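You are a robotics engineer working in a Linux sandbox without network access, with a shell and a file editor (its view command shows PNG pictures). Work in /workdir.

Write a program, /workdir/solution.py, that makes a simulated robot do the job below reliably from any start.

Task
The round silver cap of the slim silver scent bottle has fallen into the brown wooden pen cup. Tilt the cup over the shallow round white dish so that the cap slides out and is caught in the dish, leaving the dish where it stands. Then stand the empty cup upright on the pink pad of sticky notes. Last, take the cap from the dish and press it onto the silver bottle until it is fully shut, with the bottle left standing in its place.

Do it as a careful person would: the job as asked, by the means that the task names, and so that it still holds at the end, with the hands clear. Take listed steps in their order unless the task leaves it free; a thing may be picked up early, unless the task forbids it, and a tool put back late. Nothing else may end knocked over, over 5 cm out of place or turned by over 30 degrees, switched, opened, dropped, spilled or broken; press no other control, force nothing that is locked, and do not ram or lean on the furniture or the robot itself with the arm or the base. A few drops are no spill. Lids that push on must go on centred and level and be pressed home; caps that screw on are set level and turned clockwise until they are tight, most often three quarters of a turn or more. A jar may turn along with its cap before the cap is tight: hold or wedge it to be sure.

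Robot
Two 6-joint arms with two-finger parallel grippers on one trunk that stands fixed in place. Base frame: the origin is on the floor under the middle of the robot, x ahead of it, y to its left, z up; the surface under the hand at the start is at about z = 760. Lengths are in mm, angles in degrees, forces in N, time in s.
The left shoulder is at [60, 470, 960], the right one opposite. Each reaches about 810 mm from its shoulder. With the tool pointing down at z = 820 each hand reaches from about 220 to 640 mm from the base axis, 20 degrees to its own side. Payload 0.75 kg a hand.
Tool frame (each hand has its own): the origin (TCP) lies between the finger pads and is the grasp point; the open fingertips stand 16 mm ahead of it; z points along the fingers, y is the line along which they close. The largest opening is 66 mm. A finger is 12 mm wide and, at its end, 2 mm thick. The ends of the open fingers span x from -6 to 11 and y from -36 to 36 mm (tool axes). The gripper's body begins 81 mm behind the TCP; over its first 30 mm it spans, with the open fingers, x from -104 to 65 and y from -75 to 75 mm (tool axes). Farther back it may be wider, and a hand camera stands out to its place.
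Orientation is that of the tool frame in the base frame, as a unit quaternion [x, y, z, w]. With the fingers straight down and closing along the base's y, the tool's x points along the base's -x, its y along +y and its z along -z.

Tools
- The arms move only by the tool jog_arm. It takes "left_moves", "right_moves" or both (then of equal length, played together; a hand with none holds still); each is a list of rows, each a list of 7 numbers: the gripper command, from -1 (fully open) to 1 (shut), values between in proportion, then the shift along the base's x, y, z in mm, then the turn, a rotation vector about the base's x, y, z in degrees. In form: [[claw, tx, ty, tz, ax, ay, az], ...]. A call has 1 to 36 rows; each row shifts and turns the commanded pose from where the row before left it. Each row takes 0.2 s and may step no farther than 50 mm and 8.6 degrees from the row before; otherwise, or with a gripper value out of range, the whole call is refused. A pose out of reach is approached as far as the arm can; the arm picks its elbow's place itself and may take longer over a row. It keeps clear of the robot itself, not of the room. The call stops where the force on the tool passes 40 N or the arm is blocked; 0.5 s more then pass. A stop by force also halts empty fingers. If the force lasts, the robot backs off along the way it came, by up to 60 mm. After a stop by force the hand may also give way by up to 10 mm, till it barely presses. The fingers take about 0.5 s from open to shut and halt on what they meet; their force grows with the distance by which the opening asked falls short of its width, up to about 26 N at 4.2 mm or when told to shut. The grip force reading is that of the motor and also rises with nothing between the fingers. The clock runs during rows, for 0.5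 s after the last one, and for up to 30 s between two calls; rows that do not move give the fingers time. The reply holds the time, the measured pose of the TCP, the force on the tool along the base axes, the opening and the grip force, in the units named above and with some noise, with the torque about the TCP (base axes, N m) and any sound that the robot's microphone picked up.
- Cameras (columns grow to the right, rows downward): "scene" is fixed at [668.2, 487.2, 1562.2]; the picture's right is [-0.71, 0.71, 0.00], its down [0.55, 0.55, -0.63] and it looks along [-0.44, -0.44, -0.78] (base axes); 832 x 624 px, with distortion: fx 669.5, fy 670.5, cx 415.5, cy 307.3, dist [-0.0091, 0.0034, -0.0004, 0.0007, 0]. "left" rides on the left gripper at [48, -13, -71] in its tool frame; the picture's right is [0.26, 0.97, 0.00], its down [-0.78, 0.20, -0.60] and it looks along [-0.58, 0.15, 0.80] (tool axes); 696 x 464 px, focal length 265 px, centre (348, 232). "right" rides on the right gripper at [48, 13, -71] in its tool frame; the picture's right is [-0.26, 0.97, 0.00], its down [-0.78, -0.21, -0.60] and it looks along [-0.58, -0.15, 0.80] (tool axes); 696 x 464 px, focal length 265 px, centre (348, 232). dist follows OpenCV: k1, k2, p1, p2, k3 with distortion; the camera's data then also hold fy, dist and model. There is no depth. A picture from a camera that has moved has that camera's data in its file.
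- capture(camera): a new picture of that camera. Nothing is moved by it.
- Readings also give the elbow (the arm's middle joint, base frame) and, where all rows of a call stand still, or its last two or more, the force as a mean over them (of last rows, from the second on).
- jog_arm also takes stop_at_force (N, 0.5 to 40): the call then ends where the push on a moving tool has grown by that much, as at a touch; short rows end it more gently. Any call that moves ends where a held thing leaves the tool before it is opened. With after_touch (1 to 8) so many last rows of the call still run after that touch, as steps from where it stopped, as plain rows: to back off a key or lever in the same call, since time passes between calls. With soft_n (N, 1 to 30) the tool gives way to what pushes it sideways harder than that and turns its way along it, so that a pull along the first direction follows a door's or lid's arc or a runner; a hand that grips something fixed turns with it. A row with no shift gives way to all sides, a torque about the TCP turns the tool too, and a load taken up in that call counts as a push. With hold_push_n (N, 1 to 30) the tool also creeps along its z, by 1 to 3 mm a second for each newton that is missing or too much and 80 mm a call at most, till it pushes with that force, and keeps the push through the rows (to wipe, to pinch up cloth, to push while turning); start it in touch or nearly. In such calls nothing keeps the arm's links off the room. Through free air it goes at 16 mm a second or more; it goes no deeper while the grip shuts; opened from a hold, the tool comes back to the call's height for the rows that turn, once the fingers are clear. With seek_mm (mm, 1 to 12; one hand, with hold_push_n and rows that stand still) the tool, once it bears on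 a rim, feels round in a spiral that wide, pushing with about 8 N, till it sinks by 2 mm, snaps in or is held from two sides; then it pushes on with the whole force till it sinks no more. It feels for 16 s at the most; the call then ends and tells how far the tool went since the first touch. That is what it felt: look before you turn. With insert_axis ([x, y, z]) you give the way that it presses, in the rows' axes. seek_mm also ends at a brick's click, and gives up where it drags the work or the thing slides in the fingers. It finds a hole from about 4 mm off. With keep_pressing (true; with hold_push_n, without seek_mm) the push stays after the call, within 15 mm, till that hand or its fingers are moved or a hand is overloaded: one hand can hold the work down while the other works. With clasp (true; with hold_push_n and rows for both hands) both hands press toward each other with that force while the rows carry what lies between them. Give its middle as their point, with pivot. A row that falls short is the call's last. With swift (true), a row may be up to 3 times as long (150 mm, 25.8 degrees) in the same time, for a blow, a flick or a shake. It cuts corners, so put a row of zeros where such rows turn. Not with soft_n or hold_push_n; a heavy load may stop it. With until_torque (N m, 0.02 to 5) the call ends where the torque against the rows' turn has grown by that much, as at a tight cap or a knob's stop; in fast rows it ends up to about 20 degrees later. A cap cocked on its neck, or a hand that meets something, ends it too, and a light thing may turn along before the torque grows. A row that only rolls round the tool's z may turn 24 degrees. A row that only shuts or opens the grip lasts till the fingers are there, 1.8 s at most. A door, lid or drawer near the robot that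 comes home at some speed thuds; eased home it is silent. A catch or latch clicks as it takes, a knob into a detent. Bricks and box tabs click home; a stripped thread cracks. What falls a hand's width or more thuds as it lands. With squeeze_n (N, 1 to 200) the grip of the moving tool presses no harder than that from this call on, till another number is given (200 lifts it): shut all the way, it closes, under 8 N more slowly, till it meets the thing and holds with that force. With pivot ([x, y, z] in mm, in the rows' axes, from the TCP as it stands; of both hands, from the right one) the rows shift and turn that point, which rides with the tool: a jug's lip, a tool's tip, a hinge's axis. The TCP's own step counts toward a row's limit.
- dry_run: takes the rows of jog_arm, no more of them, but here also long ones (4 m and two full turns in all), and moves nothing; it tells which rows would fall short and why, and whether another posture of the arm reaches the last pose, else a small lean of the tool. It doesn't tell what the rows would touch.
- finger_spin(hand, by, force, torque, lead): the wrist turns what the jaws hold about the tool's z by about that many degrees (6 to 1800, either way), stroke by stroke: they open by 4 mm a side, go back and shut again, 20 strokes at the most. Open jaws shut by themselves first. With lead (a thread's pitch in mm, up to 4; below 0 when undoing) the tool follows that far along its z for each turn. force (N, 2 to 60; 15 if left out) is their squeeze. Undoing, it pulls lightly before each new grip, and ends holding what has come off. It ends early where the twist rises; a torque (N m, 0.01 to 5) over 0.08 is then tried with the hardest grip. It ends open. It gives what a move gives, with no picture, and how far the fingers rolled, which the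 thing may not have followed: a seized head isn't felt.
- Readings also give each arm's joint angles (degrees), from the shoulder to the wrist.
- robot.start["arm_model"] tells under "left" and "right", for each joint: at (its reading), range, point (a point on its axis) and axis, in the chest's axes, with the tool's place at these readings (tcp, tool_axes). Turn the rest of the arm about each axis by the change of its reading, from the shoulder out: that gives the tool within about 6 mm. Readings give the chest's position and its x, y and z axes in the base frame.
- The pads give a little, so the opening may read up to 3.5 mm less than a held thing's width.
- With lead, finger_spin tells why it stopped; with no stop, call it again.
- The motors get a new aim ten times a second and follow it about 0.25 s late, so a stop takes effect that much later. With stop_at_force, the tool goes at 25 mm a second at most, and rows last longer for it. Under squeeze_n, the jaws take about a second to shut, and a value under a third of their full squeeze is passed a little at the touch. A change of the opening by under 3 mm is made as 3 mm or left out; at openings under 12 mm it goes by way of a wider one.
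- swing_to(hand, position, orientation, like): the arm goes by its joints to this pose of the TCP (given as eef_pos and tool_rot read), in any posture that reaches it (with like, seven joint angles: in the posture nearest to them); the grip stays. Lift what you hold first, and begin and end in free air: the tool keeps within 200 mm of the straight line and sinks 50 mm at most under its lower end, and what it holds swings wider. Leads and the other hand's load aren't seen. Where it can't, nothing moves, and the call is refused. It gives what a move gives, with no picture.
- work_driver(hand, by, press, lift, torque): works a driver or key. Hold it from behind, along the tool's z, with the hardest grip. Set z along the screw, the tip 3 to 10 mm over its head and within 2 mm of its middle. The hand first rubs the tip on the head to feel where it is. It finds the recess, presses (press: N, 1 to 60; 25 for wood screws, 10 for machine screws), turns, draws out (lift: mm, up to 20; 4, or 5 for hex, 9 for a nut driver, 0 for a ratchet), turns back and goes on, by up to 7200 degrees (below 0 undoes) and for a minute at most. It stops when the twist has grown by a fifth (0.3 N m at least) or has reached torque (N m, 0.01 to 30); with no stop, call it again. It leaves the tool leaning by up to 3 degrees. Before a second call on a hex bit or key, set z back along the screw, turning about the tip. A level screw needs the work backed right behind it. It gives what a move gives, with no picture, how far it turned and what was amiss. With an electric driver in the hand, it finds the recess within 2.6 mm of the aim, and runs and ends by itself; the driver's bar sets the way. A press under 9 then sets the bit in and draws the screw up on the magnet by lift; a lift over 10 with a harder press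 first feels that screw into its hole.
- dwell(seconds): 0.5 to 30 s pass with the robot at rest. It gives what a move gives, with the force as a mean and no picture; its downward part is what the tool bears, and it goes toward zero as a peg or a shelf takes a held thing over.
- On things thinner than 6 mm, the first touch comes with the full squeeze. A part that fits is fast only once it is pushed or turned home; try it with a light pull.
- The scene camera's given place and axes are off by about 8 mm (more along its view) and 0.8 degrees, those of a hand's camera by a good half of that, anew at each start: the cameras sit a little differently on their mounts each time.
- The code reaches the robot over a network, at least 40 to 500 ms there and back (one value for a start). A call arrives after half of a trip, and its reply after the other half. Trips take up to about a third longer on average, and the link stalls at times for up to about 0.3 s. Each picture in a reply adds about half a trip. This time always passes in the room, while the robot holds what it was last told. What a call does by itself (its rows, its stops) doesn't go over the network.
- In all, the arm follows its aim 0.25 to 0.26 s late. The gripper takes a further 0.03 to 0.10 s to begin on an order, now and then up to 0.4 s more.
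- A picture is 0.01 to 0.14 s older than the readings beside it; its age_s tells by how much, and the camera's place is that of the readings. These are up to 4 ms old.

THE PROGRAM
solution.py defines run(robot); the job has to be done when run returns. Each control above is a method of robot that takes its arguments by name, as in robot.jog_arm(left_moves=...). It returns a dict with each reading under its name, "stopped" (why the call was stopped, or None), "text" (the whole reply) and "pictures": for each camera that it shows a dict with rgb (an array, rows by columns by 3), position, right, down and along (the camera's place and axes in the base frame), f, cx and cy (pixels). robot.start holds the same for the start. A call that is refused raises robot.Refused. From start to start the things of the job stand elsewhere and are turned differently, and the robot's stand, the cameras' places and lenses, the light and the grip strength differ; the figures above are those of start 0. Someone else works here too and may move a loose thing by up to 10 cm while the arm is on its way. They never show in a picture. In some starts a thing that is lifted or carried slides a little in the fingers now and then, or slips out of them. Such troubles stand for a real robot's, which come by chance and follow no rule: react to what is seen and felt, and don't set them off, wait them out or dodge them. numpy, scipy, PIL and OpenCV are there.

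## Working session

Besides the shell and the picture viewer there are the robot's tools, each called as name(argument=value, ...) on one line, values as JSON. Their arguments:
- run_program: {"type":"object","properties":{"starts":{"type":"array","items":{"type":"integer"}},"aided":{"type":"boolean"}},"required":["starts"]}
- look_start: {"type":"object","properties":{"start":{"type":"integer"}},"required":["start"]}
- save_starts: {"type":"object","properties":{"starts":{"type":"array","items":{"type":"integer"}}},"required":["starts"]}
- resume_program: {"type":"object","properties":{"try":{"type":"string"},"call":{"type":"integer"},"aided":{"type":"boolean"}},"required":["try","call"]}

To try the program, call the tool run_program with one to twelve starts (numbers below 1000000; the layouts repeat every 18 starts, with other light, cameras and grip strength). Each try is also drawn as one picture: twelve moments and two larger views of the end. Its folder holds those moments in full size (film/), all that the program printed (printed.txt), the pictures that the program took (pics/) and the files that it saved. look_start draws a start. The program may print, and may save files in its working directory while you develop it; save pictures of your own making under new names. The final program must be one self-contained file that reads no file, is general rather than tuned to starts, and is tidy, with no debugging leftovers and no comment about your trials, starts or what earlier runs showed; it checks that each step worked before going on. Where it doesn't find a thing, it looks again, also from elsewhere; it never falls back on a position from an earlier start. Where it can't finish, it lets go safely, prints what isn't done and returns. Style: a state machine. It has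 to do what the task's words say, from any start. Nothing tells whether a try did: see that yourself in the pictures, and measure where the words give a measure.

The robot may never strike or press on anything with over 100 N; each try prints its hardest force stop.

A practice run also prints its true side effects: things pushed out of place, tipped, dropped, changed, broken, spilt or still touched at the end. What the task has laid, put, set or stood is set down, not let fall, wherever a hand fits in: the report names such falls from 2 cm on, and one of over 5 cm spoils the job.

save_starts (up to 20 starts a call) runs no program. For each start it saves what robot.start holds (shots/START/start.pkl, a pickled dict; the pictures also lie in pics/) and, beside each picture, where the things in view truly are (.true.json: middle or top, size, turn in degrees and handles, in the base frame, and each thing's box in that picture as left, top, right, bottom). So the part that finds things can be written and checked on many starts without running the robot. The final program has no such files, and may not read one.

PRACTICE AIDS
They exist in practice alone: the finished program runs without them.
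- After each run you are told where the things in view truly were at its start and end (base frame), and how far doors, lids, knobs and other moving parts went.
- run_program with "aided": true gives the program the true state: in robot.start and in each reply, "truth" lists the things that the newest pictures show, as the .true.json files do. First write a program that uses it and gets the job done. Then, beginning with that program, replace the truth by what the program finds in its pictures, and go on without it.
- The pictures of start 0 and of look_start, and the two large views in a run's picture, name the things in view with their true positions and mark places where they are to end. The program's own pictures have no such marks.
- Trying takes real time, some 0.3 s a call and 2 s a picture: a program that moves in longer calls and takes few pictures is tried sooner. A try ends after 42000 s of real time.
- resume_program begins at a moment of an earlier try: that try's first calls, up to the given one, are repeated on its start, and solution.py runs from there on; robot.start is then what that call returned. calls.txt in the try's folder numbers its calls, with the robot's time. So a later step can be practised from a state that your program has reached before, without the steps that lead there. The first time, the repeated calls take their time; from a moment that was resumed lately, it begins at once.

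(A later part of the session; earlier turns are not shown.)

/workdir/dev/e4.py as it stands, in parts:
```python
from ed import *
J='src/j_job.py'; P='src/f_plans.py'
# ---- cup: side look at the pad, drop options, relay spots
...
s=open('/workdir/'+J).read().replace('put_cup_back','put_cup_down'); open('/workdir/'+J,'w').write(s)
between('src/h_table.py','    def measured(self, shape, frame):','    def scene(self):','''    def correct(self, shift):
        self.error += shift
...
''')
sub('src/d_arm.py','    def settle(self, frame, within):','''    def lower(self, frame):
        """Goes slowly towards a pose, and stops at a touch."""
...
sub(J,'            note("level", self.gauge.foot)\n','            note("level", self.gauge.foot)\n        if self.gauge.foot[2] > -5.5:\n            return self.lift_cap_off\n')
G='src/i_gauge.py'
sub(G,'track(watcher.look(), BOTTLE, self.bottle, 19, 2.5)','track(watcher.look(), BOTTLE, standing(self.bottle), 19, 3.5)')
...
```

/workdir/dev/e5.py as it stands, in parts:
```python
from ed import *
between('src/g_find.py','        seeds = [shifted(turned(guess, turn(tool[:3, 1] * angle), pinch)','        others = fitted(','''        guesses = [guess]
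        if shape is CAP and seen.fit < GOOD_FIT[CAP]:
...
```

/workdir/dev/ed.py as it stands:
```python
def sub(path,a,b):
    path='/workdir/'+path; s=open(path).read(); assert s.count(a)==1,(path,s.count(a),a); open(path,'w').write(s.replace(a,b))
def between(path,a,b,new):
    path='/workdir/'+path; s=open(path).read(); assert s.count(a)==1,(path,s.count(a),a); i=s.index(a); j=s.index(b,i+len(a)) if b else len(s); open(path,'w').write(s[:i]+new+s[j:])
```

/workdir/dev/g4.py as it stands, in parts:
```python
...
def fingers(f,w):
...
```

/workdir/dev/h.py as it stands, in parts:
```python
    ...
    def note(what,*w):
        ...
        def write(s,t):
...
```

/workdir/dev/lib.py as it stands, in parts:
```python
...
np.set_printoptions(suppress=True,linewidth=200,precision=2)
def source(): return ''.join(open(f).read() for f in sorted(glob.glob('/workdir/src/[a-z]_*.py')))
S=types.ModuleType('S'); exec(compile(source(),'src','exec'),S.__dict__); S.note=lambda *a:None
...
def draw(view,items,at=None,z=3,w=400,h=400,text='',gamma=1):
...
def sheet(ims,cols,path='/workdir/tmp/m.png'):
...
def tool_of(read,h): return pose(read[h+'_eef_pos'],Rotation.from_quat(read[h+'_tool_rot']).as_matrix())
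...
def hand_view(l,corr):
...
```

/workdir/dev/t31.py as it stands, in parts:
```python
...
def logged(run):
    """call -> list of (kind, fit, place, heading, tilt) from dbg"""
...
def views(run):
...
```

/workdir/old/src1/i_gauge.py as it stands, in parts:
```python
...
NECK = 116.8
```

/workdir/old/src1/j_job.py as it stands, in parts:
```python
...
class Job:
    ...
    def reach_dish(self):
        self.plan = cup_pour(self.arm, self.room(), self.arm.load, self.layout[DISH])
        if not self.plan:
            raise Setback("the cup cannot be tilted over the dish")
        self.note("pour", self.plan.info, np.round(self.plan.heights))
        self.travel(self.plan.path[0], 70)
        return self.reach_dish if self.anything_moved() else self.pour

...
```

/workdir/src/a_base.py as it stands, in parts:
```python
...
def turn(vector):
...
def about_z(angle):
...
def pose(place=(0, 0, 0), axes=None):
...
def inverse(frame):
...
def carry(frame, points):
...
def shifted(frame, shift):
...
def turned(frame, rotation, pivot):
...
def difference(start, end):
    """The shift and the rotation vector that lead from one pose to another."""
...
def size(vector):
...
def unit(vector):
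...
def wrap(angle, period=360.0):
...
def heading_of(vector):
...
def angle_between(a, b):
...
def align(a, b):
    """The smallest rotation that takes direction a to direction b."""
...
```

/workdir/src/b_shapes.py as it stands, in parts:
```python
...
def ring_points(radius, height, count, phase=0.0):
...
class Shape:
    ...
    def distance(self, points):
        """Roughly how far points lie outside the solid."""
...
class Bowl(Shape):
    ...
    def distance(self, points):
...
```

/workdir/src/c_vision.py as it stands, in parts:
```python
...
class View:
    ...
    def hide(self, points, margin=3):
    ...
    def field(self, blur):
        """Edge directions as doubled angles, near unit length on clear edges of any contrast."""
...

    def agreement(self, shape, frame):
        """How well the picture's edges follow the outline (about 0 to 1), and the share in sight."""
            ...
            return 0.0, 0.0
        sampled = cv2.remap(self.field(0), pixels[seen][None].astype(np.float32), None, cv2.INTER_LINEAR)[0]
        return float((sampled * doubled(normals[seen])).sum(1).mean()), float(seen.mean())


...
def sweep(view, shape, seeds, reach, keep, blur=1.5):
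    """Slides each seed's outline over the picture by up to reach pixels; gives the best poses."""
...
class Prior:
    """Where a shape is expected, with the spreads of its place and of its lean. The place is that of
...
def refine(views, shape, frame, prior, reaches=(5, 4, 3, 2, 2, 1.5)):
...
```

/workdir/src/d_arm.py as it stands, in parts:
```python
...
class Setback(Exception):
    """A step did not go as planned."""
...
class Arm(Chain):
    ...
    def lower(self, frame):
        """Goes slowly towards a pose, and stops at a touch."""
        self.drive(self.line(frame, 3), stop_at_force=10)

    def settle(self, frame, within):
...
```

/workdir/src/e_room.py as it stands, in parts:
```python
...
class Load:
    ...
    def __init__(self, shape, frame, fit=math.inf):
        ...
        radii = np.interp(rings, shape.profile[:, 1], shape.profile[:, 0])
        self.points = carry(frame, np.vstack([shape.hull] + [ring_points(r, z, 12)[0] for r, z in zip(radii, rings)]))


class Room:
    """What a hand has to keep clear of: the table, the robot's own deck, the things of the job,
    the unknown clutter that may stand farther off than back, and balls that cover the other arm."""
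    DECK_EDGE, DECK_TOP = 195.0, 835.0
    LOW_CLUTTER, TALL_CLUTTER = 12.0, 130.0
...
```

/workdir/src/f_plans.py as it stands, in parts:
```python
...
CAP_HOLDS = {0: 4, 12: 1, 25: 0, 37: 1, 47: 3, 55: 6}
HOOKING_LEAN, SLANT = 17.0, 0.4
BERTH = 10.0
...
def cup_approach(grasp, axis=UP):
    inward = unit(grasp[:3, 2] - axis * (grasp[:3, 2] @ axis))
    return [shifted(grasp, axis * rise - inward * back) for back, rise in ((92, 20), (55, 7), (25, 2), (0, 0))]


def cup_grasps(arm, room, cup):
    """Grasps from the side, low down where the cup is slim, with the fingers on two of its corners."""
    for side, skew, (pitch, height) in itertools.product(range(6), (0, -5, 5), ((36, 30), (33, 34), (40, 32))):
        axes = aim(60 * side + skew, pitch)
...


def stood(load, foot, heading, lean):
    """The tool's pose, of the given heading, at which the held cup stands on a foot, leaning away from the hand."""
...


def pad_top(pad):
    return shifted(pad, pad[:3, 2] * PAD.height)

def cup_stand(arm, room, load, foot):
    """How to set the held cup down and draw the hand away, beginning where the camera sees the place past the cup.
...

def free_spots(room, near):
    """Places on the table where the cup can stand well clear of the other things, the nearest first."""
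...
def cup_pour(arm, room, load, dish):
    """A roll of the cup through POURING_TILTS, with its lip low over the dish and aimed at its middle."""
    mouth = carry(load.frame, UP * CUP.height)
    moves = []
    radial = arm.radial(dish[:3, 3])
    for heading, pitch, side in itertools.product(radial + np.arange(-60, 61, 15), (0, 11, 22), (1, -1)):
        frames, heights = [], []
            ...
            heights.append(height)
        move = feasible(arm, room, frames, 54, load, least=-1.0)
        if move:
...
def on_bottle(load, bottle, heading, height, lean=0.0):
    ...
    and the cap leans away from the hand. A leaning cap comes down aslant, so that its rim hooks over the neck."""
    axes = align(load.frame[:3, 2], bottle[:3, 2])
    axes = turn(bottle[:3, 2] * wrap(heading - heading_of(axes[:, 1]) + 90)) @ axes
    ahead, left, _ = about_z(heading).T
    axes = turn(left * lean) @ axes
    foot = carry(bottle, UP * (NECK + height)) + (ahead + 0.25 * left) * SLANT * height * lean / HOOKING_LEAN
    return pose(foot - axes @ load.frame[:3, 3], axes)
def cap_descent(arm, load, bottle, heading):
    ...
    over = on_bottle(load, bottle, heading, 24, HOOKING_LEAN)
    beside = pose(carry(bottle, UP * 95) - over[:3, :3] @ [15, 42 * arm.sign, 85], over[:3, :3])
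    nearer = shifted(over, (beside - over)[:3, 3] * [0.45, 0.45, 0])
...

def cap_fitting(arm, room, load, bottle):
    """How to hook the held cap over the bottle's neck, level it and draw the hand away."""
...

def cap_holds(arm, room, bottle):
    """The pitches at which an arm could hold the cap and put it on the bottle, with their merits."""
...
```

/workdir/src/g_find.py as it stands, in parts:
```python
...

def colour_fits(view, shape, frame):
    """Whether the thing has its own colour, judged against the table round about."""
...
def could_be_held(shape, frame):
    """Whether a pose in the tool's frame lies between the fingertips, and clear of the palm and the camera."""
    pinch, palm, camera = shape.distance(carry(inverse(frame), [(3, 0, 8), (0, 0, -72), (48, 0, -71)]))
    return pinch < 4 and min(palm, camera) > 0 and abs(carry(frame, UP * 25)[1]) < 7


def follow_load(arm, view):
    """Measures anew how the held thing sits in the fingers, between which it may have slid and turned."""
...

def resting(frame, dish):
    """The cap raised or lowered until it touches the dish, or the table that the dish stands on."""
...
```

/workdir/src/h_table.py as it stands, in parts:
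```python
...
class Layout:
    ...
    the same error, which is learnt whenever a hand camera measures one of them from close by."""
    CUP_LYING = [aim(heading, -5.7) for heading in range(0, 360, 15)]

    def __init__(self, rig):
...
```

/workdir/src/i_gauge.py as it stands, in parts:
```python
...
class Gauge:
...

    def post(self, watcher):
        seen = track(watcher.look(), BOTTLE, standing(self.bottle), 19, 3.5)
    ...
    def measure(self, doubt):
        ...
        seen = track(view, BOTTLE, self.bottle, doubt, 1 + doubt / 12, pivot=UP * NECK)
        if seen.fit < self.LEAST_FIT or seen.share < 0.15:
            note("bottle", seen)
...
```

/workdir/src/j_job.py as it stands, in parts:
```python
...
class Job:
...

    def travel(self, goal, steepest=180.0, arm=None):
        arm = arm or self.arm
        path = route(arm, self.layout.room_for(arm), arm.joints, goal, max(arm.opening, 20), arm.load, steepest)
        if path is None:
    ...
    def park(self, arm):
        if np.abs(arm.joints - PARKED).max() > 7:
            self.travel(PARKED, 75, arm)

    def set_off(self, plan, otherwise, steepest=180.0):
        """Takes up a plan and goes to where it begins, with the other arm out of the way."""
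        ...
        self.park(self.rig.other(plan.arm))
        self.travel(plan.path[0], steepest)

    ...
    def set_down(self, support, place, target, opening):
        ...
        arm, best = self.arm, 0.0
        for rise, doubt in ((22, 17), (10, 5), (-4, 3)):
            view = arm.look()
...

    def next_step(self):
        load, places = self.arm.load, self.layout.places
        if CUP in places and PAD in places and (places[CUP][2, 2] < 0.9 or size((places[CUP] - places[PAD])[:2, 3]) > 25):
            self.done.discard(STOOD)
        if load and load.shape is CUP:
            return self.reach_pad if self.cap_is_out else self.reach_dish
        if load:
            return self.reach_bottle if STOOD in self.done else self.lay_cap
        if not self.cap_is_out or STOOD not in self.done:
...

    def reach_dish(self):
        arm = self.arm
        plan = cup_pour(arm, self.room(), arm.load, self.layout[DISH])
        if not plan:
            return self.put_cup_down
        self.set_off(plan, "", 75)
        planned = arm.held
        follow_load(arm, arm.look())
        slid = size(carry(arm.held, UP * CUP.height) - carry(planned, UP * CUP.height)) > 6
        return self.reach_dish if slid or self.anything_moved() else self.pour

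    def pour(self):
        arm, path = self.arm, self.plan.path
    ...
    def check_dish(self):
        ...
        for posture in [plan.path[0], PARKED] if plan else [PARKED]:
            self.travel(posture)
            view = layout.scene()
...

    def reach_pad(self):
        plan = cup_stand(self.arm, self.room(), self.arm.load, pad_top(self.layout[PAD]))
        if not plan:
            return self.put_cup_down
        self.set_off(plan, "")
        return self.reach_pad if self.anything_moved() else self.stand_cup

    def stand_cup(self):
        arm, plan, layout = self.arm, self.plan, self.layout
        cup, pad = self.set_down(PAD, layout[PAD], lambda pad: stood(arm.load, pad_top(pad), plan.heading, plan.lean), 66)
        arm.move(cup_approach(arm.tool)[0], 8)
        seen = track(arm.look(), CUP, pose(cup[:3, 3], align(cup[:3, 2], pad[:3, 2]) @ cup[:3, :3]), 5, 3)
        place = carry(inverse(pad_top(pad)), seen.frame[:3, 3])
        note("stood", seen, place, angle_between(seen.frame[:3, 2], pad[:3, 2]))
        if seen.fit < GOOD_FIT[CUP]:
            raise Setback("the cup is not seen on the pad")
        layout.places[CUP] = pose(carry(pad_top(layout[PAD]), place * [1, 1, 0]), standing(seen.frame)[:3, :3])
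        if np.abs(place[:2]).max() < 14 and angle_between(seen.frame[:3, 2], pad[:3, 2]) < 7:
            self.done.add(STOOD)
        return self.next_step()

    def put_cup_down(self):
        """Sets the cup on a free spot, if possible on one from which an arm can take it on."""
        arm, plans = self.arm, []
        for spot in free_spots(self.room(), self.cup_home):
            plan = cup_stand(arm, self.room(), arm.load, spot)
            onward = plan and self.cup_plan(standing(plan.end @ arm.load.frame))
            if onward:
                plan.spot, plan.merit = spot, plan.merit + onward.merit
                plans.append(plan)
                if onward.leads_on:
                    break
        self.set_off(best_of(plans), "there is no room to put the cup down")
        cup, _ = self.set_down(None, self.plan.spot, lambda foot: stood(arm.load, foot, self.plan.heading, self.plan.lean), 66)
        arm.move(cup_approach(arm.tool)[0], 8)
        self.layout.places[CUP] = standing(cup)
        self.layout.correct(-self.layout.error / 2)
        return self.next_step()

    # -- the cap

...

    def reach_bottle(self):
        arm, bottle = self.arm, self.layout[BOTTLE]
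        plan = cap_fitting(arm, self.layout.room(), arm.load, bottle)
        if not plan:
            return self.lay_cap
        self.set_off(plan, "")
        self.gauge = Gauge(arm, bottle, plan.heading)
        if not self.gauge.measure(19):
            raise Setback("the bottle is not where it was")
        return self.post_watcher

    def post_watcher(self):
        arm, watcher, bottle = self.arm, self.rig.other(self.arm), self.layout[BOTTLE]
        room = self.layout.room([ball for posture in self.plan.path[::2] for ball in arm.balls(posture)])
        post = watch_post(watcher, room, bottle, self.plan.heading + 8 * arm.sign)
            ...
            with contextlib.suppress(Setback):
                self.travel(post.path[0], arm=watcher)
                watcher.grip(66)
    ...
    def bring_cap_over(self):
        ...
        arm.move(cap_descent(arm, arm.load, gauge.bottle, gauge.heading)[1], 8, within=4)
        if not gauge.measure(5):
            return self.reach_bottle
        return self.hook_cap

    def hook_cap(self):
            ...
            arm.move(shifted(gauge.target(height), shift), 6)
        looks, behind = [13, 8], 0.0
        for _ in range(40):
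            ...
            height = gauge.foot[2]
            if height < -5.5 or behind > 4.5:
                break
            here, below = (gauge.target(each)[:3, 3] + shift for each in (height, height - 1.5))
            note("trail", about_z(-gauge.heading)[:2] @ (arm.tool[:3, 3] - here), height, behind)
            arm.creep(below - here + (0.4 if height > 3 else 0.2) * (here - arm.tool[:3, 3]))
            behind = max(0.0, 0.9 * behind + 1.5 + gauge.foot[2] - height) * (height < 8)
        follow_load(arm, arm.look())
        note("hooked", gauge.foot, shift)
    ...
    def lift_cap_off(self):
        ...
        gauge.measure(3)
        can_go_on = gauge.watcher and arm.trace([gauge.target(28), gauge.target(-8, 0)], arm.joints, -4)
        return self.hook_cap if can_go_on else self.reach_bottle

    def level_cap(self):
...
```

```bash
cd /workdir/dev; grep -E " (bottle|load|cross) |^-- " ../runs/039_start23/dbg.txt | sed -n '/reach_bottle/,$p' | cut -c1-190 | head -40; grep -E " (push|lift|capped) " ../runs/039_start23/dbg.txt | awk 'NR%3==1' | cut -c1-170; cat > t51.py <<'E'
from t31 import *
import h
run=sys.argv[1]; calls=eval(sys.argv[2]); lg=logged(run); ims=[]
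for l,m in views(run):
    if l['call'] in calls:
        v=hand_view(l,m); items=[]
        for k,fit,p,hd,t in lg[l['call']]:
            sh=dict(load=CAP,bottle=BOTTLE,capped=CAPPED,cap=CAP).get(k)
            if sh: items.append((sh,pose(p,aim(hd,t-90))))
        ims.append(draw(v,items,None,1,696,464,f"{l['call']}",gamma=.8))
sheet(ims,2)
E
python3 t51.py 39_23 "(122,131,140,147)"
```

```text
-- reach_bottle 118 231.9
122 load <0.67/0.77 [ 509.5 -259.9  881.6] h57 t16> [ 1.4  0.8 -0.7] [ 0.2 -0.2 -0.7] 23.70 | cap [506.0, -243.0, 889.0] t21
122 bottle <0.36/0.90 [ 531.3 -174.3  771.3] h9 t3> | [ -8. -59. 110.] t21 b0
Setback in reach_bottle: the bottle is not where it was.
-- recover 122 245.0
-- survey 126 258.0
127 moved [] | cup [461.0, 143.0, 822.0] t0 dish [406.0, -117.0, 772.0] t0 pad [458.0, 144.0, 765.0] t0 bottle [514.0, -184.0, 819.0] t0 cap [280.0, -476.0, 1068.0] t66
-- reach_bottle 127 258.0
131 load <0.61/0.80 [ 513.6 -255.4  872.6] h57 t21> [ 2.7 -0.9  7. ] [ 0.2  4.3 -1.1] 23.10 | cap [508.0, -242.0, 880.0] t22
131 bottle <0.35/0.87 [ 531.2 -167.7  755.3] h-68 t4> | [ -6. -58. 101.] t22 b0
Setback in reach_bottle: the bottle is not where it was.
-- recover 131 267.2
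-- survey 135 280.9
136 moved [] | cup [461.0, 143.0, 822.0] t0 dish [406.0, -117.0, 772.0] t0 pad [458.0, 144.0, 765.0] t0 bottle [514.0, -184.0, 819.0] t0 cap [278.0, -478.0, 1063.0] t64
-- reach_bottle 136 280.9
140 load <0.63/0.86 [ 467.  -241.5  864.5] h22 t12> [ 4.1  0.6 -0.5] [-0.  -5.   0.1] 23.10 | cap [466.0, -218.0, 879.0] t13
140 bottle <0.74/0.43 [ 525.  -201.3  767.7] h-76 t5> [-60.3 -30.8 -19.6] | [-48. -34. 100.] t13 b0
-- post_watcher 140 289.6
-- bring_cap_over 143 300.8
145 load <0.56/0.85 [ 511.2 -237.5  905.1] h1 t15> [-0.6 -0.7  0.6] [-0.  -2.1  0.1] 23.10 | cap [512.0, -218.0, 919.0] t17
145 bottle <0.19/0.51 [ 524.5 -202.7  768.2] h-72 t4> | [ -2. -34. 140.] t17 b0
-- reach_bottle 145 306.4
148 load <0.60/0.86 [ 460.2 -228.5  873.5] h12 t17> [0.7 0.3 0.5] [ 0.1 -0.1 -0.2] 23.10 | cap [465.0, -205.0, 892.0] t19
148 bottle <0.75/0.52 [ 522.2 -202.4  761.3] h-123 t5> [-56.  -16.9  -4.1] | [-49. -21. 113.] t19 b0
-- post_watcher 148 318.4
-- bring_cap_over 151 330.4
153 load <0.60/0.85 [ 492.2 -233.9  902.1] h-10 t14> [-0.5  0.7 -0.9] [-0.  -0.7  0.1] 23.10 | cap [496.0, -212.0, 920.0] t15
153 bottle <0.80/0.51 [ 515.6 -194.3  765.1] h-78 t6> [-25.8 -28.3  20.7] | [-18. -28. 141.] t15 b0
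154 cross <0.45/0.82 [ 482.1 -221.1  888.6] h12 t12> <0.57/1.00 [ 514.6 -186.6  751. ] h-133 t5> -1.90 [-24.  -27.7  20.7] | [-18. -28. 141.] t15 b0
-- hook_cap 154 335.4
162 load <0.54/0.85 [ 522.  -205.1  893.1] h-11 t18> [-0.4 -0.5  1.3] [-0.  -0.1  0.1] 23.10 | cap [526.0, -185.0, 912.0] t19
162 bottle <0.23/0.52 [ 517.2 -189.4  766.7] h-85 t7> | [ 12.  -1. 133.] t19 b0
165 load <0.57/0.85 [ 519.5 -205.2  889.1] h-10 t19> [-0.  -0.  -0.3] [ 0.1  0.1 -0.2] 23.10 | cap [524.0, -185.0, 907.0] t19
165 bottle <0.77/0.50 [ 508.6 -189.9  763.3] h-61 t7> [ 4.2 -3.4  9.8] | [ 10.  -1. 128.] t19 b0
166 cross <0.32/0.82 [ 511.7 -194.4  878. ] h-0 t13> <0.58/1.00 [ 513.9 -186.2  751.4] h-132 t5> -1.21 [ 5.4 -3.1  9.8] | [ 10.  -1. 128.] t19 b0
179 load <0.59/0.85 [ 512.7 -203.   872.1] h-11 t18> [ 0.2 -0.1 -0.3] [-0.1 -0.1  0.4] 23.10 | cap [517.0, -182.0, 890.0] t19
-- level_cap 179 362.2
-- reach_top 186 381.1
-- press_cap 190 392.1
-- press_cap 243 445.6
191 capped <0.90/1.00 [ 503.6 -165.9  762.3] h-81 t5> 0.89 1.00 0.70 | [  0.   0. 108.] t0 b0
198 push [-0.8 -0.9  5.2] [-13.8, -9.3, -2.8] | [  0.   0. 108.] t0 b0
202 push [1.1 1.5 6.5] [5.0, 2.7, 6.2] | [  0.   0. 108.] t0 b0
205 push [-0.1  0.6 -0.4] [8.3, 5.8, 8.8] | [  0.   1. 108.] t0 b0
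209 push [ 0.6  0.9 -0.5] [13.3, 9.7, 13.4] | [  1.   0. 108.] t0 b0
213 push [ 0.7  0.9 -0.6] [11.7, 9.5, 18.2] | [  0.   0. 108.] t1 b0
217 push [ 0.7  0.9 -0.8] [10.3, 7.2, 20.6] | [  0.   0. 107.] t0 b0
220 push [ 0.7  0.1 -1.5] [10.6, 8.0, 23.9] | [  0.   0. 107.] t1 b0
224 push [ 0.8  0.  -1.6] [12.5, 8.1, 28.5] | [  0.   0. 107.] t0 b0
228 push [ 1.7  0.5 -1.2] [13.6, 9.6, 33.7] | [  0.   1. 107.] t1 b1
232 lift [-1.6 -1.9 -1.5] [4.7, 4.1, 20.1] | [ -1.   0. 107.] t1 b1
235 lift [-2.4 -2.  -1.3] [-12.3, -8.7, 6.9] | [ -1.  -1. 107.] t1 b1
239 lift [-2.  -1.  -1.4] [-17.1, -10.8, -1.7] | [ -1.  -1. 107.] t1 b1
244 capped <0.85/1.00 [ 506.  -166.5  762.8] h-88 t5> 0.83 1.00 0.71 | [  0.   0. 107.] t0 b0
255 push [ 0.5 -1.6  2.4] [-1.9, -0.5, 3.9] | [  0.   0. 107.] t0 b0
259 push [ 0.7 -0.7 -0.6] [4.9, 3.3, 8.7] | [  0.   0. 107.] t0 b0
262 push [ 2.2  0.4 -0.6] [12.9, 8.4, 17.6] | [  1.   1. 107.] t1 b1
266 push [ 1.2  0.7 -0.5] [12.4, 7.5, 20.6] | [  1.   1. 107.] t1 b1
270 push [ 0.3 -0.  -0.8] [12.2, 6.6, 24.1] | [  0.   1. 107.] t1 b1
274 push [ 1.2  0.5 -0.8] [13.8, 7.0, 28.9] | [  0.   1. 107.] t1 b1
277 push [ 1.4  0.7 -0.8] [14.9, 7.9, 32.6] | [  0.   1. 107.] t1 b1
281 lift [ 0.9  0.3 -0.7] [12.9, 6.3, 29.0] | [  0.   1. 107.] t1 b1
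285 lift [-4.9 -2.  -0.8] [-12.5, -10.0, 13.6] | [ -2.   0. 107.] t2 b2
289 lift [-3.4 -0.1 -0.6] [-14.4, -9.4, 5.0] | [ -2.   1. 107.] t2 b2
292 lift [-2.  -0.4 -0.7] [-17.6, -10.3, -2.6] | [ -1.   0. 107.] t1 b1
```

View /workdir/tmp/m.png

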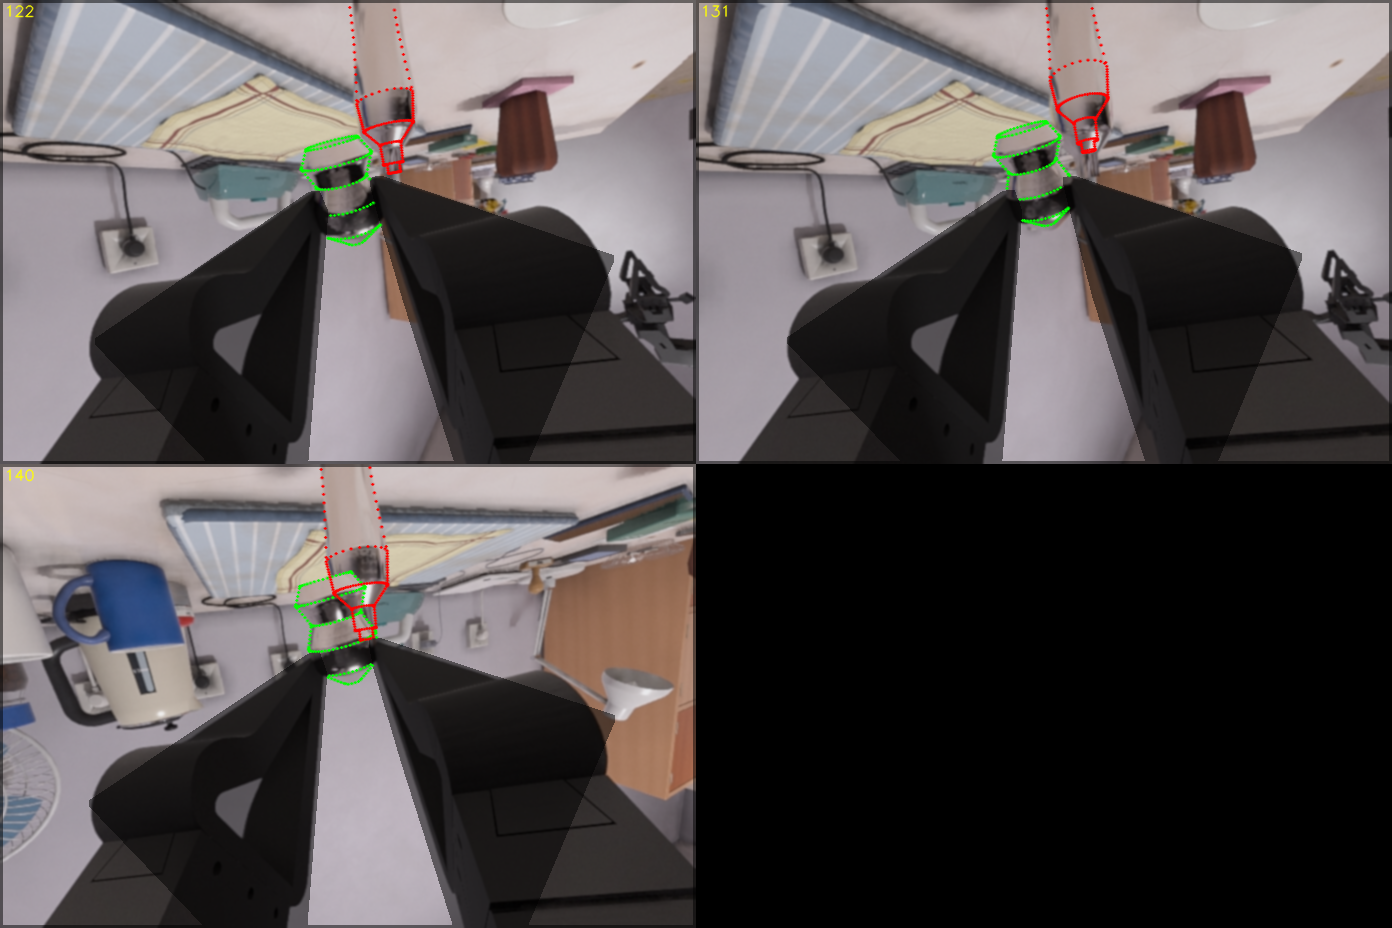

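```bash
cd /workdir; cp -r src old/src5; cat > tmp/e1.py <<'E'
import sys; sys.path.insert(0,'/workdir/dev')
from ed import *
# A
sub('src/d_arm.py','''        """Goes slowly towards a pose, and stops at a touch."""
        self.drive(self.line(frame, 3), stop_at_force=10)
''','''        """Goes slowly towards a pose, and stops at a touch. An early stop may be friction, so it tries once more."""
        for force in (13, 20):
            if not self.drive(self.line(frame, 3), stop_at_force=force) or self.tool[2, 3] < frame[2, 3] + 5:
                return
''')
# C plans
sub('src/f_plans.py','''HOOKING_LEAN, SLANT''','''STANDING_LEANS, LYING_LEAN = (0, 5, 10, 15, 20), 84
HOOKING_LEAN, SLANT''')
sub('src/f_plans.py','''    inward = unit(grasp[:3, 2] - axis * (grasp[:3, 2] @ axis))
''','''    inward = unit(np.cross(grasp[:3, 1], axis))
    inward *= math.copysign(1, inward @ grasp[:3, 2])
''')
sub('src/f_plans.py','''"""Grasps from the side, low down where the cup is slim, with the fingers on two of its corners."""''','''"""Grasps from the side, as high up as the cup is slim enough, with the fingers on two of its corners."""''')
sub('src/f_plans.py','((36, 30), (33, 34), (40, 32))','((35, 40), (31, 41), (41, 38))')
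between('src/f_plans.py','def stood(','def pad_top(','''def leaning(load, support, heading, lean):
    """The tool's axes, of the given heading, at which the load leans away from the hand over a support."""
    axes = align(load.frame[:3, 2], support[:3, 2])
    axes = turn(support[:3, 2] * wrap(heading - heading_of(axes[:, 1]) + 90)) @ axes
    return turn(about_z(heading)[:, 1] * lean) @ axes


def stood(load, foot, heading, lean):
    """The tool's pose at which the held cup stands on a foot."""
    axes = leaning(load, foot, heading, lean)
    return pose(foot[:3, 3] + UP * 0.3 * lean - axes @ load.frame[:3, 3], axes)


''')
between('src/f_plans.py','def cup_stand(','def free_spots(','''def cup_stand(arm, room, load, foot, leans=STANDING_LEANS):
    """How to set the held cup down and draw the hand away, beginning where the camera sees the place past the cup.
    If the cup has turned so far that the hand would meet the table, it is set down with a lean and rights itself."""
    for lean in leans:
        moves = []
        for heading in arm.radial(foot[:3, 3]) + np.arange(-75, 76, 15):
            down = stood(load, foot, heading, lean)
            for cost, start in ((0, (-40, 80, 35)), (0, (-40, -80, 35)), (8, (-55, 0, 32))):
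                frames = [shifted(down, about_z(heading) @ shift) for shift in (start, UP * 22, UP * (1 + lean / 20))]
                move = feasible(arm, room, frames, 56, load, touching=[PAD], least=-1.0)
                away = move and arm.trace(cup_approach(down, (down @ load.frame)[:3, 2])[::-1], move.path[-1], 6)
                if away and room.clearance(arm, away) > -2 and min(abs(step[4]) for step in away) > arm.STRAIGHT_WRIST:
                    move.foot, move.heading, move.lean, move.merit = foot, heading, lean, move.merit - cost
                    moves.append(move)
        if moves:
            return best_of(moves)
    return None


''')
sub('src/f_plans.py','''    """A roll of the cup through POURING_TILTS, with its lip low over the dish and aimed at its middle."""
''','''    """A roll of the cup through POURING_TILTS, with its lip low over the dish and aimed at its middle.
    There is none if the cup has turned its mouth to the palm."""
    if load.frame[2, 2] < -0.9 or load.frame[0, 2] > -0.3:
        return None
''')
sub('src/f_plans.py',"feasible(arm, room, frames, 54, load, least=-1.0)","feasible(arm, room, frames, 56, load, least=-1.0)")
sub('src/f_plans.py','''    axes = align(load.frame[:3, 2], bottle[:3, 2])
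    axes = turn(bottle[:3, 2] * wrap(heading - heading_of(axes[:, 1]) + 90)) @ axes
    ahead, left, _ = about_z(heading).T
    axes = turn(left * lean) @ axes
''','''    axes = leaning(load, bottle, heading, lean)
    ahead, left, _ = about_z(heading).T
''')
sub('src/f_plans.py','''carry(bottle, UP * 95) - over''','''carry(bottle, UP * 110) - over''')
between('src/f_plans.py','def cap_fitting(','def cap_holds(','''def cap_hooking(load, bottle, heading):
    """Poses from the leaning cap over the neck to the level cap on it."""
    return [on_bottle(load, bottle, heading, -8, lean) for lean in (HOOKING_LEAN, 8, 0)]


def cap_fitting(arm, room, load, bottle):
    """How to hook the held cap over the bottle's neck, level it and draw the hand away."""
    if load.frame[0, 2] > -0.35 or load.frame[2, 2] > 0.25:
        return None
    moves = []
    for heading in arm.radial(bottle[:3, 3]) + np.arange(0, 360, 12):
        frames = cap_descent(arm, load, bottle, heading) + cap_hooking(load, bottle, heading)
        move = feasible(arm, room, frames, 40, touching=[BOTTLE], least=3)
        away = move and arm.trace(cap_approach(move.end)[::-1], move.path[-1], 4)
        if away and room.clearance(arm, away, touching=[BOTTLE]) > 0:
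            move.heading = heading
            moves.append(move)
    return best_of(moves)


''')
# load
sub('src/e_room.py','''ring_points(r, z, 12)[0] for r, z in zip(radii, rings)]))
''','''ring_points(r, z, 12)[0] for r, z in zip(radii, rings)]))

    def differs(self, other):
        """Whether it sits so differently in the fingers that a plan made for the other does not hold."""
        shift = carry(self.frame - other.frame, self.shape.middle)
        return size(shift) > 5 or angle_between(self.frame[:3, 2], other.frame[:3, 2]) > 5
''')
sub('src/c_vision.py','''    def agreement(self, shape, frame):''','''    def agreement(self, shape, frame, blur=0):''')
sub('src/c_vision.py','self.field(0), pixels','self.field(blur), pixels')
sub('src/g_find.py','''def colour_fits(''','''def settled(cup):
    """How the cup comes to rest on the table: on its foot, or on its side."""
    if cup[2, 2] > 0.5:
        return standing(cup)
    return pose((*cup[:2, 3], TABLE + 24), aim(heading_of(cup[:3, 2]), LYING_LEAN - 90, 30))


def colour_fits(''')
between('src/g_find.py','def follow_load(','def resting(','''def slid_seeds(view, tool, shape, guesses):
    """The likeliest poses of a held thing that has slid and turned a little."""
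    pinch = carry(tool, [3, 0, 6])
    seeds = [shifted(turned(guess, turn(tool[:3, 1] * angle), pinch), unit(pinch - view.eye) * depth)
             for guess in guesses for angle in range(-42, 43, 7) for depth in range(-12, 13, 4)]
    return [seed for seed in sweep(view, shape, seeds, 55, 200) if could_be_held(shape, inverse(tool) @ seed)][:30]


def swung_seeds(view, tool):
    """The likeliest of all the poses that the cup can have between the fingers."""
    def closeness(seed):
        fit, share = view.agreement(CUP, seed, 5)
        return fit * share ** 0.25

    holds = [inverse(pose(np.array([offset, 0, height]) - aim(0, pitch) @ [3, 0, 6], aim(0, pitch)))
             for pitch in range(-60, 150, 5) for height in range(8, 70, 6) for offset in range(-20, 21, 5)]
    seeds = sorted((tool @ hold for hold in holds if could_be_held(CUP, hold)), key=closeness, reverse=True)
    return [refine([view], CUP, seed, Prior(seed, 4, 4), (16, 12, 8)) for seed in seeds[:50]]


def follow_load(arm, view):
    """Measures anew how the held thing sits in the fingers, between which it may have slid and turned."""
    shape, tool, guess = arm.load.shape, arm.tool, arm.held
    if arm.opening < shape.radius:
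        raise Setback(f"the {NAMES[shape]} has slipped out of the fingers")

    def merit(seen):
        return seen.fit * seen.share ** (0.1 if shape is CUP else 0.5)

    def fitted(seeds):
        found = [Sighting(view, shape, refine([view], shape, seed, Prior(seed, 4, 4))) for seed in seeds]
        return sorted((each for each in found if each.share > 0.15 and could_be_held(shape, inverse(tool) @ each.frame)),
                      key=lambda each: 0.02 * abs(carry(inverse(tool) @ each.frame, UP * 25)[1]) - merit(each))

    seen = track(view, shape, guess, 2, 3)
    if seen.fit < arm.load.fit - 0.06:
        guesses = [guess]
        if shape is CAP and seen.fit < GOOD_FIT[CAP]:
            guesses.append(turned(guess, turn(tool[:3, 1] * 180), carry(guess, CAP.middle)))
        seeds = slid_seeds(view, tool, shape, guesses)
        if shape is CUP and seen.fit < 1.0:
            seeds += swung_seeds(view, tool)
        others = fitted(each.frame for each in fitted(seeds)[:4])
        if others and merit(others[0]) > merit(seen) + 0.03:
            seen = others[0]
    note("load", seen, difference(arm.load.frame, inverse(tool) @ seen.frame), arm.opening)
    if seen.fit > GOOD_FIT[shape] - 0.1 and could_be_held(shape, inverse(tool) @ seen.frame):
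        arm.load = Load(shape, inverse(tool) @ seen.frame, seen.fit)
    elif shape is CUP:
        raise Setback("the cup is not made out in the fingers")


''')
sub('src/h_table.py','''    CUP_LYING = [aim(heading, -5.7) for heading in range(0, 360, 15)]
''','''    CUP_LYING = [aim(heading, LYING_LEAN - 90, roll) for heading in range(0, 360, 15) for roll in (0, 30)]
''')
sub('src/i_gauge.py','''        if seen.fit < self.LEAST_FIT or seen.share < 0.15:''','''        if seen.fit < 0.6 and doubt < 12:
            wider = track(view, BOTTLE, self.bottle, 12, 2, pivot=UP * NECK)
            seen = wider if wider.merit > seen.merit + 0.08 else seen
        if seen.fit < self.LEAST_FIT or seen.share < 0.15:''')
sub('src/i_gauge.py','''    def post(self, watcher):''','''    def within_reach(self):
        arm = self.holder
        return bool(arm.trace([self.target(28), *cap_hooking(arm.load, self.bottle, self.heading)], arm.joints, -4))

    def post(self, watcher):''')
# job
J='src/j_job.py'
sub(J,'''    def travel(self, goal, steepest=180.0, arm=None):
        arm = arm or self.arm
''','''    def travel(self, arm, goal):
        steepest = 180 if self.cap_is_out else 75
''')
sub(J,'self.travel(PARKED, 75, arm)','self.travel(arm, PARKED)')
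sub(J,'def set_off(self, plan, otherwise, steepest=180.0):','def set_off(self, plan, otherwise="there is no way to do it"):')
sub(J,'self.travel(plan.path[0], steepest)','self.travel(plan.arm, plan.path[0])')
sub(J,'self.travel(posture)','self.travel(self.arm, posture)')
sub(J,'self.travel(post.path[0], arm=watcher)','self.travel(watcher, post.path[0])')
s=open('/workdir/'+J).read().replace(', "", 75)',')').replace(', "")',')'); open('/workdir/'+J,'w').write(s)
sub(J,'((22, 17), (10, 5), (-4, 3))','((22, 17), (10, 10), (-4, 3))')
between(J,'    def reach_dish(','    def pour(','''    def reach_dish(self):
        arm, load = self.arm, self.arm.load
        plan = cup_pour(arm, self.room(), load, self.layout[DISH])
        if not plan:
            return self.put_cup_down
        self.set_off(plan)
        follow_load(arm, arm.look())
        return self.reach_dish if arm.load.differs(load) or self.anything_moved() else self.pour

''')
between(J,'    def reach_pad(','    # -- the cap','''    def reach_pad(self):
        plan = cup_stand(self.arm, self.room(), self.arm.load, pad_top(self.layout[PAD]))
        if not plan:
            return self.put_cup_down
        return self.stand_cup if self.bring_cup(plan) else self.reach_pad

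    def bring_cup(self, plan):
        """Goes to where a plan for the held cup begins. Gives whether the plan still holds there."""
        arm, load = self.arm, self.arm.load
        self.set_off(plan)
        follow_load(arm, arm.look())
        return not arm.load.differs(load) and not self.anything_moved()

    def stand_cup(self):
        arm, plan, layout = self.arm, self.plan, self.layout
        cup, pad = self.set_down(PAD, layout[PAD], lambda pad: stood(arm.load, pad_top(pad), plan.heading, plan.lean), 66)
        arm.move(cup_approach(arm.tool, cup[:3, 2])[0], 8)
        view = arm.look()
        cup = track(view, CUP, pose(cup[:3, 3], align(cup[:3, 2], pad[:3, 2]) @ cup[:3, :3]), 9, 3)
        if cup.fit < GOOD_FIT[CUP]:
            raise Setback("the cup is not seen on the pad")
        view.hide(carry(cup.frame, CUP.hull), 3)
        under = shifted(pad, UP * (cup.frame - pad_top(pad))[2, 3])
        seen = track(view, PAD, under, 10, 2)
        place = carry(inverse(pad_top(seen.frame if seen.fit > GOOD_FIT[PAD] and seen.share > 0.15 else under)), cup.frame[:3, 3])
        note("stood", cup, seen, place, angle_between(cup.frame[:3, 2], pad[:3, 2]))
        layout.places[CUP] = pose(carry(pad_top(layout[PAD]), place * [1, 1, 0]), standing(cup.frame)[:3, :3])
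        if np.abs(place[:2]).max() < 14 and angle_between(cup.frame[:3, 2], pad[:3, 2]) < 8:
            self.done.add(STOOD)
        return self.next_step()

    def put_cup_down(self):
        """Sets the cup on a free spot, if possible on one from which an arm can take it on.
        A cup that has turned too far in the fingers to be stood is laid on its side."""
        arm, plans = self.arm, []
        for leans, spot in itertools.product((STANDING_LEANS, [LYING_LEAN]), free_spots(self.room(), self.cup_home)):
            if plans and (plans[-1].leads_on or plans[0].lean not in leans):
                break
            plan = cup_stand(arm, self.room(), arm.load, spot, leans)
            onward = plan and self.cup_plan(settled(plan.end @ arm.load.frame))
            if onward:
                plan.leads_on, plan.merit = onward.leads_on, plan.merit + onward.merit
                plans.append(plan)
        plan = best_of(plans)
        if not plan:
            raise Setback("there is no room to put the cup down")
        if not self.bring_cup(plan):
            return self.put_cup_down
        cup, _ = self.set_down(None, plan.foot, lambda foot: stood(arm.load, foot, plan.heading, plan.lean), 66)
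        arm.move(cup_approach(arm.tool, cup[:3, 2])[0], 8)
        self.layout.places[CUP] = settled(cup)
        self.layout.correct(-self.layout.error / 2)
        return self.recover if plan.lean == LYING_LEAN else self.next_step()

''')
sub(J,'''        arm, load = self.arm, self.arm.load
        plan = cup_pour(arm, self.room(), load, self.layout[DISH])
        if not plan:
            return self.put_cup_down
        self.set_off(plan)
        follow_load(arm, arm.look())
        return self.reach_dish if arm.load.differs(load) or self.anything_moved() else self.pour
''','''        plan = cup_pour(self.arm, self.room(), self.arm.load, self.layout[DISH])
        if not plan:
            return self.put_cup_down
        return self.pour if self.bring_cup(plan) else self.reach_dish
''')
between(J,'    def reach_bottle(','    def post_watcher(','''    def reach_bottle(self):
        arm, load, bottle = self.arm, self.arm.load, self.layout[BOTTLE]
        plan = cap_fitting(arm, self.layout.room(), load, bottle)
        if not plan:
            return self.lay_cap
        self.set_off(plan)
        self.gauge = Gauge(arm, bottle, plan.heading)
        if not self.gauge.measure(19):
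            arm.move(shifted(cap_descent(arm, arm.load, bottle, plan.heading)[1], UP * 15), 8)
            if not self.gauge.measure(19):
                raise Setback("the bottle is not where it was")
        return self.reach_bottle if arm.load.differs(load) else self.post_watcher

''')
sub(J,'''        if not gauge.measure(5):
            return self.reach_bottle
        return self.hook_cap
''','''        return self.hook_cap if gauge.measure(5) and gauge.within_reach() else self.reach_bottle
''')
sub(J,'''            if height < -5.5 or behind > 4.5:
                break
''','''            if height < -5.5 or behind > (4.5 if gain < 0.5 else 6.5):
                break
''')
sub(J,'looks, behind = [13, 8], 0.0','looks, behind, gain = [13, 8], 0.0, 0.0')
sub(J,'''            behind = max(0.0, 0.9 * behind + 1.5 + gauge.foot[2] - height) * (height < 8)
''','''            gain = height - gauge.foot[2]
            behind = max(0.0, 0.9 * behind + (1.5 - gain) * np.interp(height, [2.5, 4, 8, 10], [1, 0.45, 0.45, 0]))
''')
sub(J,'''        can_go_on = gauge.watcher and arm.trace([gauge.target(28), gauge.target(-8, 0)], arm.joints, -4)
        return self.hook_cap if can_go_on else self.reach_bottle
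''','''        return self.hook_cap if gauge.watcher and gauge.within_reach() else self.reach_bottle
''')
E
python3 tmp/e1.py; cd dev; cat > t52.py <<'E'
from t31 import *
import h
class A: pass
ims=[]
for run,calls in(('39_41',(28,43,53,69,79,95,103,123,133)),('35_8',(25,27,32))):
  first=None
  for l,m in views(run):
    if l['call'] in calls:
        v=hand_view(l,m); T=tool_of(l['read'],l['cam']); t=time.time(); c=[x for x in l['truth'] if x['name']==NAMES['cup']]
        a=A(); a.tool=T; a.opening=l['read'][l['cam']+'_gripper_width']; ax=aim(0,33); a.load=Load(CUP,inverse(pose(UP*34-ax@[3,0,4],ax)),1.3); a.held=T@a.load.frame
        try: follow_load(a,v)
        except Setback as e: print(e)
        f=inverse(a.load.frame); W=T@a.load.frame
        print(run,l['call'],round(time.time()-t,1),'true tilt',c and c[0]['tilt'],'est',round(angle_between(W[:3,2],UP)),np.round(v.agreement(CUP,W),2),carry(f,[3,0,6]),round(math.degrees(math.atan2(-f[2,2],-f[2,0]))))
        ims.append(draw(v,[(CUP,W)],None,.65,452,302,gamma=.5))
sheet(ims,4)
E
python3 t52.py; python3 t29.py
```

```text
39_41 28 2.0 true tilt 95 est 95 [1.18 0.35] [16.99 -4.26 37.28] 118
39_41 43 2.0 true tilt 91 est 90 [1.19 0.33] [16.73 -3.87 36.63] 118
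39_41 53 2.0 true tilt 99 est 63 [1.09 0.39] [13.46  2.33 68.35] -33
39_41 69 2.0 true tilt 97 est 96 [1.29 0.29] [11.28 -1.36 36.39] 123
39_41 79 2.1 true tilt 101 est 100 [1.28 0.25] [10.7  -1.77 36.83] 123
39_41 95 2.0 true tilt 98 est 97 [1.24 0.29] [11.49 -0.75 36.31] 123
39_41 103 2.1 true tilt 96 est 109 [1.37 0.76] [ 2.95  4.51 20.89] 142
the cup is not made out in the fingers
39_41 123 2.1 true tilt 84 est 0 [0.09 0.48] [ 1.68  0.   32.91] 33
39_41 133 2.0 true tilt 92 est 74 [0.77 0.44] [ 9.33  0.26 68.23] -42
35_8 25 2.0 true tilt 56 est 53 [1.31 0.3 ] [-4.38  0.79 18.99] 52
35_8 27 2.1 true tilt 50 est 47 [1.19 0.29] [-3.89  0.25 18.32] 52
35_8 32 2.0 true tilt 47 est 49 [1.37 0.31] [-7.71  0.58 19.32] 54
0 l 40:52de b 104 47:27cl b 32 lip [42, 81] 42:22cl 38:40cl 46:40cl l 42:39di b 60 28:53bo 26:75bo 78 1.9
1 l 32:30de b 320 35:55cl b 143 lip [42, 81] 61:53cl 36:40de 62:39de l 29:51bo b 63 28:38cl 26:72bo 86 2.0
2 l 60:33de b 193 29:46di b 40 lip [42, 81] 43:13cl 29:60cl 36:52cl NOCAP 25:70bo 86 1.3
3 l 40:53cu b 294 48:38cl b 34 lip [42, 81] 43:41cl 30:40cu - r 48:62bo b 51 33:48cl 26:70bo 86 1.4
4 l 31:46cu b 201 19:49di b 102 lip [37, 77] 28:37di 32:40de - r 35:41bo b 57 33:74cl 25:71bo 70 1.3
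5 l 27:54cu b 166 36:43di b 59 lip [52, 77] 34:41di 29:37cu - r 29:52di b 57 30:72cu 26:71bo 78 1.3
6 l 42:50cu b 298 48:61cl b 30 lip [42, 81] 28:42cl 32:36cu 31:37di l 29:38bo b 60 32:47cl 24:70bo 86 1.4
7 l 33:41ta b 337 38:45de b 143 lip [42, 81] 56:59cl 36:41de 58:39de l 29:53di b 63 25:43cl 25:73bo 62 1.5
8 l 28:40cu b 224 41:36di b 54 lip [37, 77] 35:36di 35:35cu 39:41cu l 21:40bo b 63 24:90bo 25:74bo 70 1.3
9 l 38:38cl b 258 38:36cl b 89 lip [42, 81] 24:41di 62:38de - r 44:40bo b 48 34:51cl 26:71bo 78 1.7
10 l 30:50cu b 211 16:54di b 41 lip [42, 81] 28:48di 32:35cu 31:37ta l 36:38cl b 48 30:72cl 26:72bo 54 1.3
11 r 33:37de b 180 14:55pa b 33 lip [42, 81] 26:40di 32:43bo 18:43bo r 34:37cl b 57 34:75cu 21:70bo 86 1.5
12 l 41:49cu b 285 47:44cl b 34 lip [42, 81] 47:36cl 30:39cu 48:38cu r 41:35cl b 51 33:39cl 25:71bo 78 1.5
13 l 44:50cu b 268 34:52cl b 71 lip [42, 81] 40:49cl 34:41cu 32:42cu l 25:51bo b 60 26:41cl 26:73bo 62 1.4
14 l 32:46cu b 298 27:42di b 68 lip [42, 81] 46:59cl 34:63cu 50:40cl l 19:49cl b 51 25:48bo 26:71bo 86 1.3
15 l 32:37cu b 185 37:38cl b 49 lip [65, 81] 40:38cl 34:50cl 45:41cl l 32:40bo b 63 32:54cl 26:71bo 86 1.4
16 l 42:46cu b 285 29:35ta b 121 lip [42, 81] 45:32cl 48:56cu 56:53cl l 21:43bo b 57 36:46cl 25:70bo 86 1.5
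17 l 41:35cl b 226 40:57cl b 31 lip [88, 81] 45:37cl 31:45cu 42:42cu NOCAP 26:70bo 86 1.4
```

```bash
cd /workdir; cat > tmp/e2.py <<'E'
import sys; sys.path.insert(0,'/workdir/dev')
from ed import *
sub('src/f_plans.py','''aimed at its middle.
    There is none if the cup has turned its mouth to the palm."""
    if load.frame[2, 2] < -0.9 or load.frame[0, 2] > -0.3:
        return None
''','''aimed at its middle."""
''')
sub('src/g_find.py','''    pinch, palm, camera = shape.distance(carry(inverse(frame), [(3, 0, 8), (0, 0, -72), (48, 0, -71)]))
    return pinch < 4 and min(palm, camera) > 0 and abs(carry(frame, UP * 25)[1]) < 7
''','''    points = carry(inverse(frame), [(3, 0, 8), (0, 0, -72), (48, 0, -71)])
    pinch, palm, camera = shape.distance(points)
    return pinch < 4 and points[0, 2] < 57 and min(palm, camera) > 0 and abs(carry(frame, UP * 25)[1]) < 7
''')
sub('src/g_find.py','range(8, 70, 6)','range(8, 57, 6)')
sub('src/j_job.py','''        if load and load.shape is CUP:
            return self.reach_pad''','''        if load and load.shape is CUP:
            if load.frame[0, 2] > -0.45:
                return self.put_cup_down
            return self.reach_pad''')
sub('src/j_job.py','self.bring_cup(plan) else self.reach_dish','self.bring_cup(plan) else self.next_step()')
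sub('src/j_job.py','self.bring_cup(plan) else self.reach_pad','self.bring_cup(plan) else self.next_step()')
sub('src/j_job.py','''    def next_step(self):
''','''    def next_step(self):
        """The state that is due. A cup that has swung its mouth round to the palm is first taken anew."""
''')
E
python3 tmp/e2.py; cd dev; python3 t52.py | tail -13; sed -e "s#/workdir/src/#/workdir/old/src5/#" lib.py > /tmp/lib.py; cp t29.py h.py spy.py /tmp/; sed -i "s#sys.path.insert(0,'/workdir/dev')##" /tmp/h.py; cd /tmp; python3 t29.py | grep -oE "^[0-9]+ .|lip \[.*\]" | paste - - | tr '\n' ' '
```

```text
39_41 28 1.7 true tilt 95 est 95 [1.18 0.35] [16.99 -4.26 37.28] 118
39_41 43 1.7 true tilt 91 est 90 [1.19 0.33] [16.73 -3.87 36.63] 118
39_41 53 1.8 true tilt 99 est 98 [1.33 0.27] [16.88 -1.35 36.14] 120
39_41 69 1.8 true tilt 97 est 96 [1.29 0.29] [11.28 -1.36 36.39] 123
39_41 79 1.7 true tilt 101 est 100 [1.28 0.28] [11.24 -2.07 36.22] 123
39_41 95 1.8 true tilt 98 est 97 [1.24 0.29] [11.49 -0.75 36.31] 123
39_41 103 1.7 true tilt 96 est 109 [1.37 0.76] [ 2.95  4.51 20.89] 142
the cup is not made out in the fingers
39_41 123 1.8 true tilt 84 est 0 [0.09 0.48] [ 1.68  0.   32.91] 33
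39_41 133 1.8 true tilt 92 est 67 [0.78 0.83] [20.25  1.5  11.11] -35
35_8 25 1.8 true tilt 56 est 53 [1.31 0.3 ] [-4.38  0.79 18.99] 52
35_8 27 1.8 true tilt 50 est 47 [1.19 0.29] [-3.89  0.25 18.32] 52
35_8 32 1.6 true tilt 47 est 49 [1.37 0.31] [-7.65  0.6  19.26] 54
0 l	lip [38, 72] 1 l	lip [38, 72] 2 l	lip [38, 72] 3 l	lip [38, 72] 4 l	lip [38, 72] 5 l	lip [51, 72] 6 l	lip [38, 72] 7 l	lip [38, 72] 8 l	lip [38, 72] 9 l	lip [38, 72] 10 l	lip [38, 72] 11 r	lip [38, 72] 12 l	lip [38, 72] 13 l	lip [38, 72] 14 l	lip [38, 72] 15 l	lip [98, 72] 16 l	lip [38, 72] 17 l	lip [85, 72] 
```

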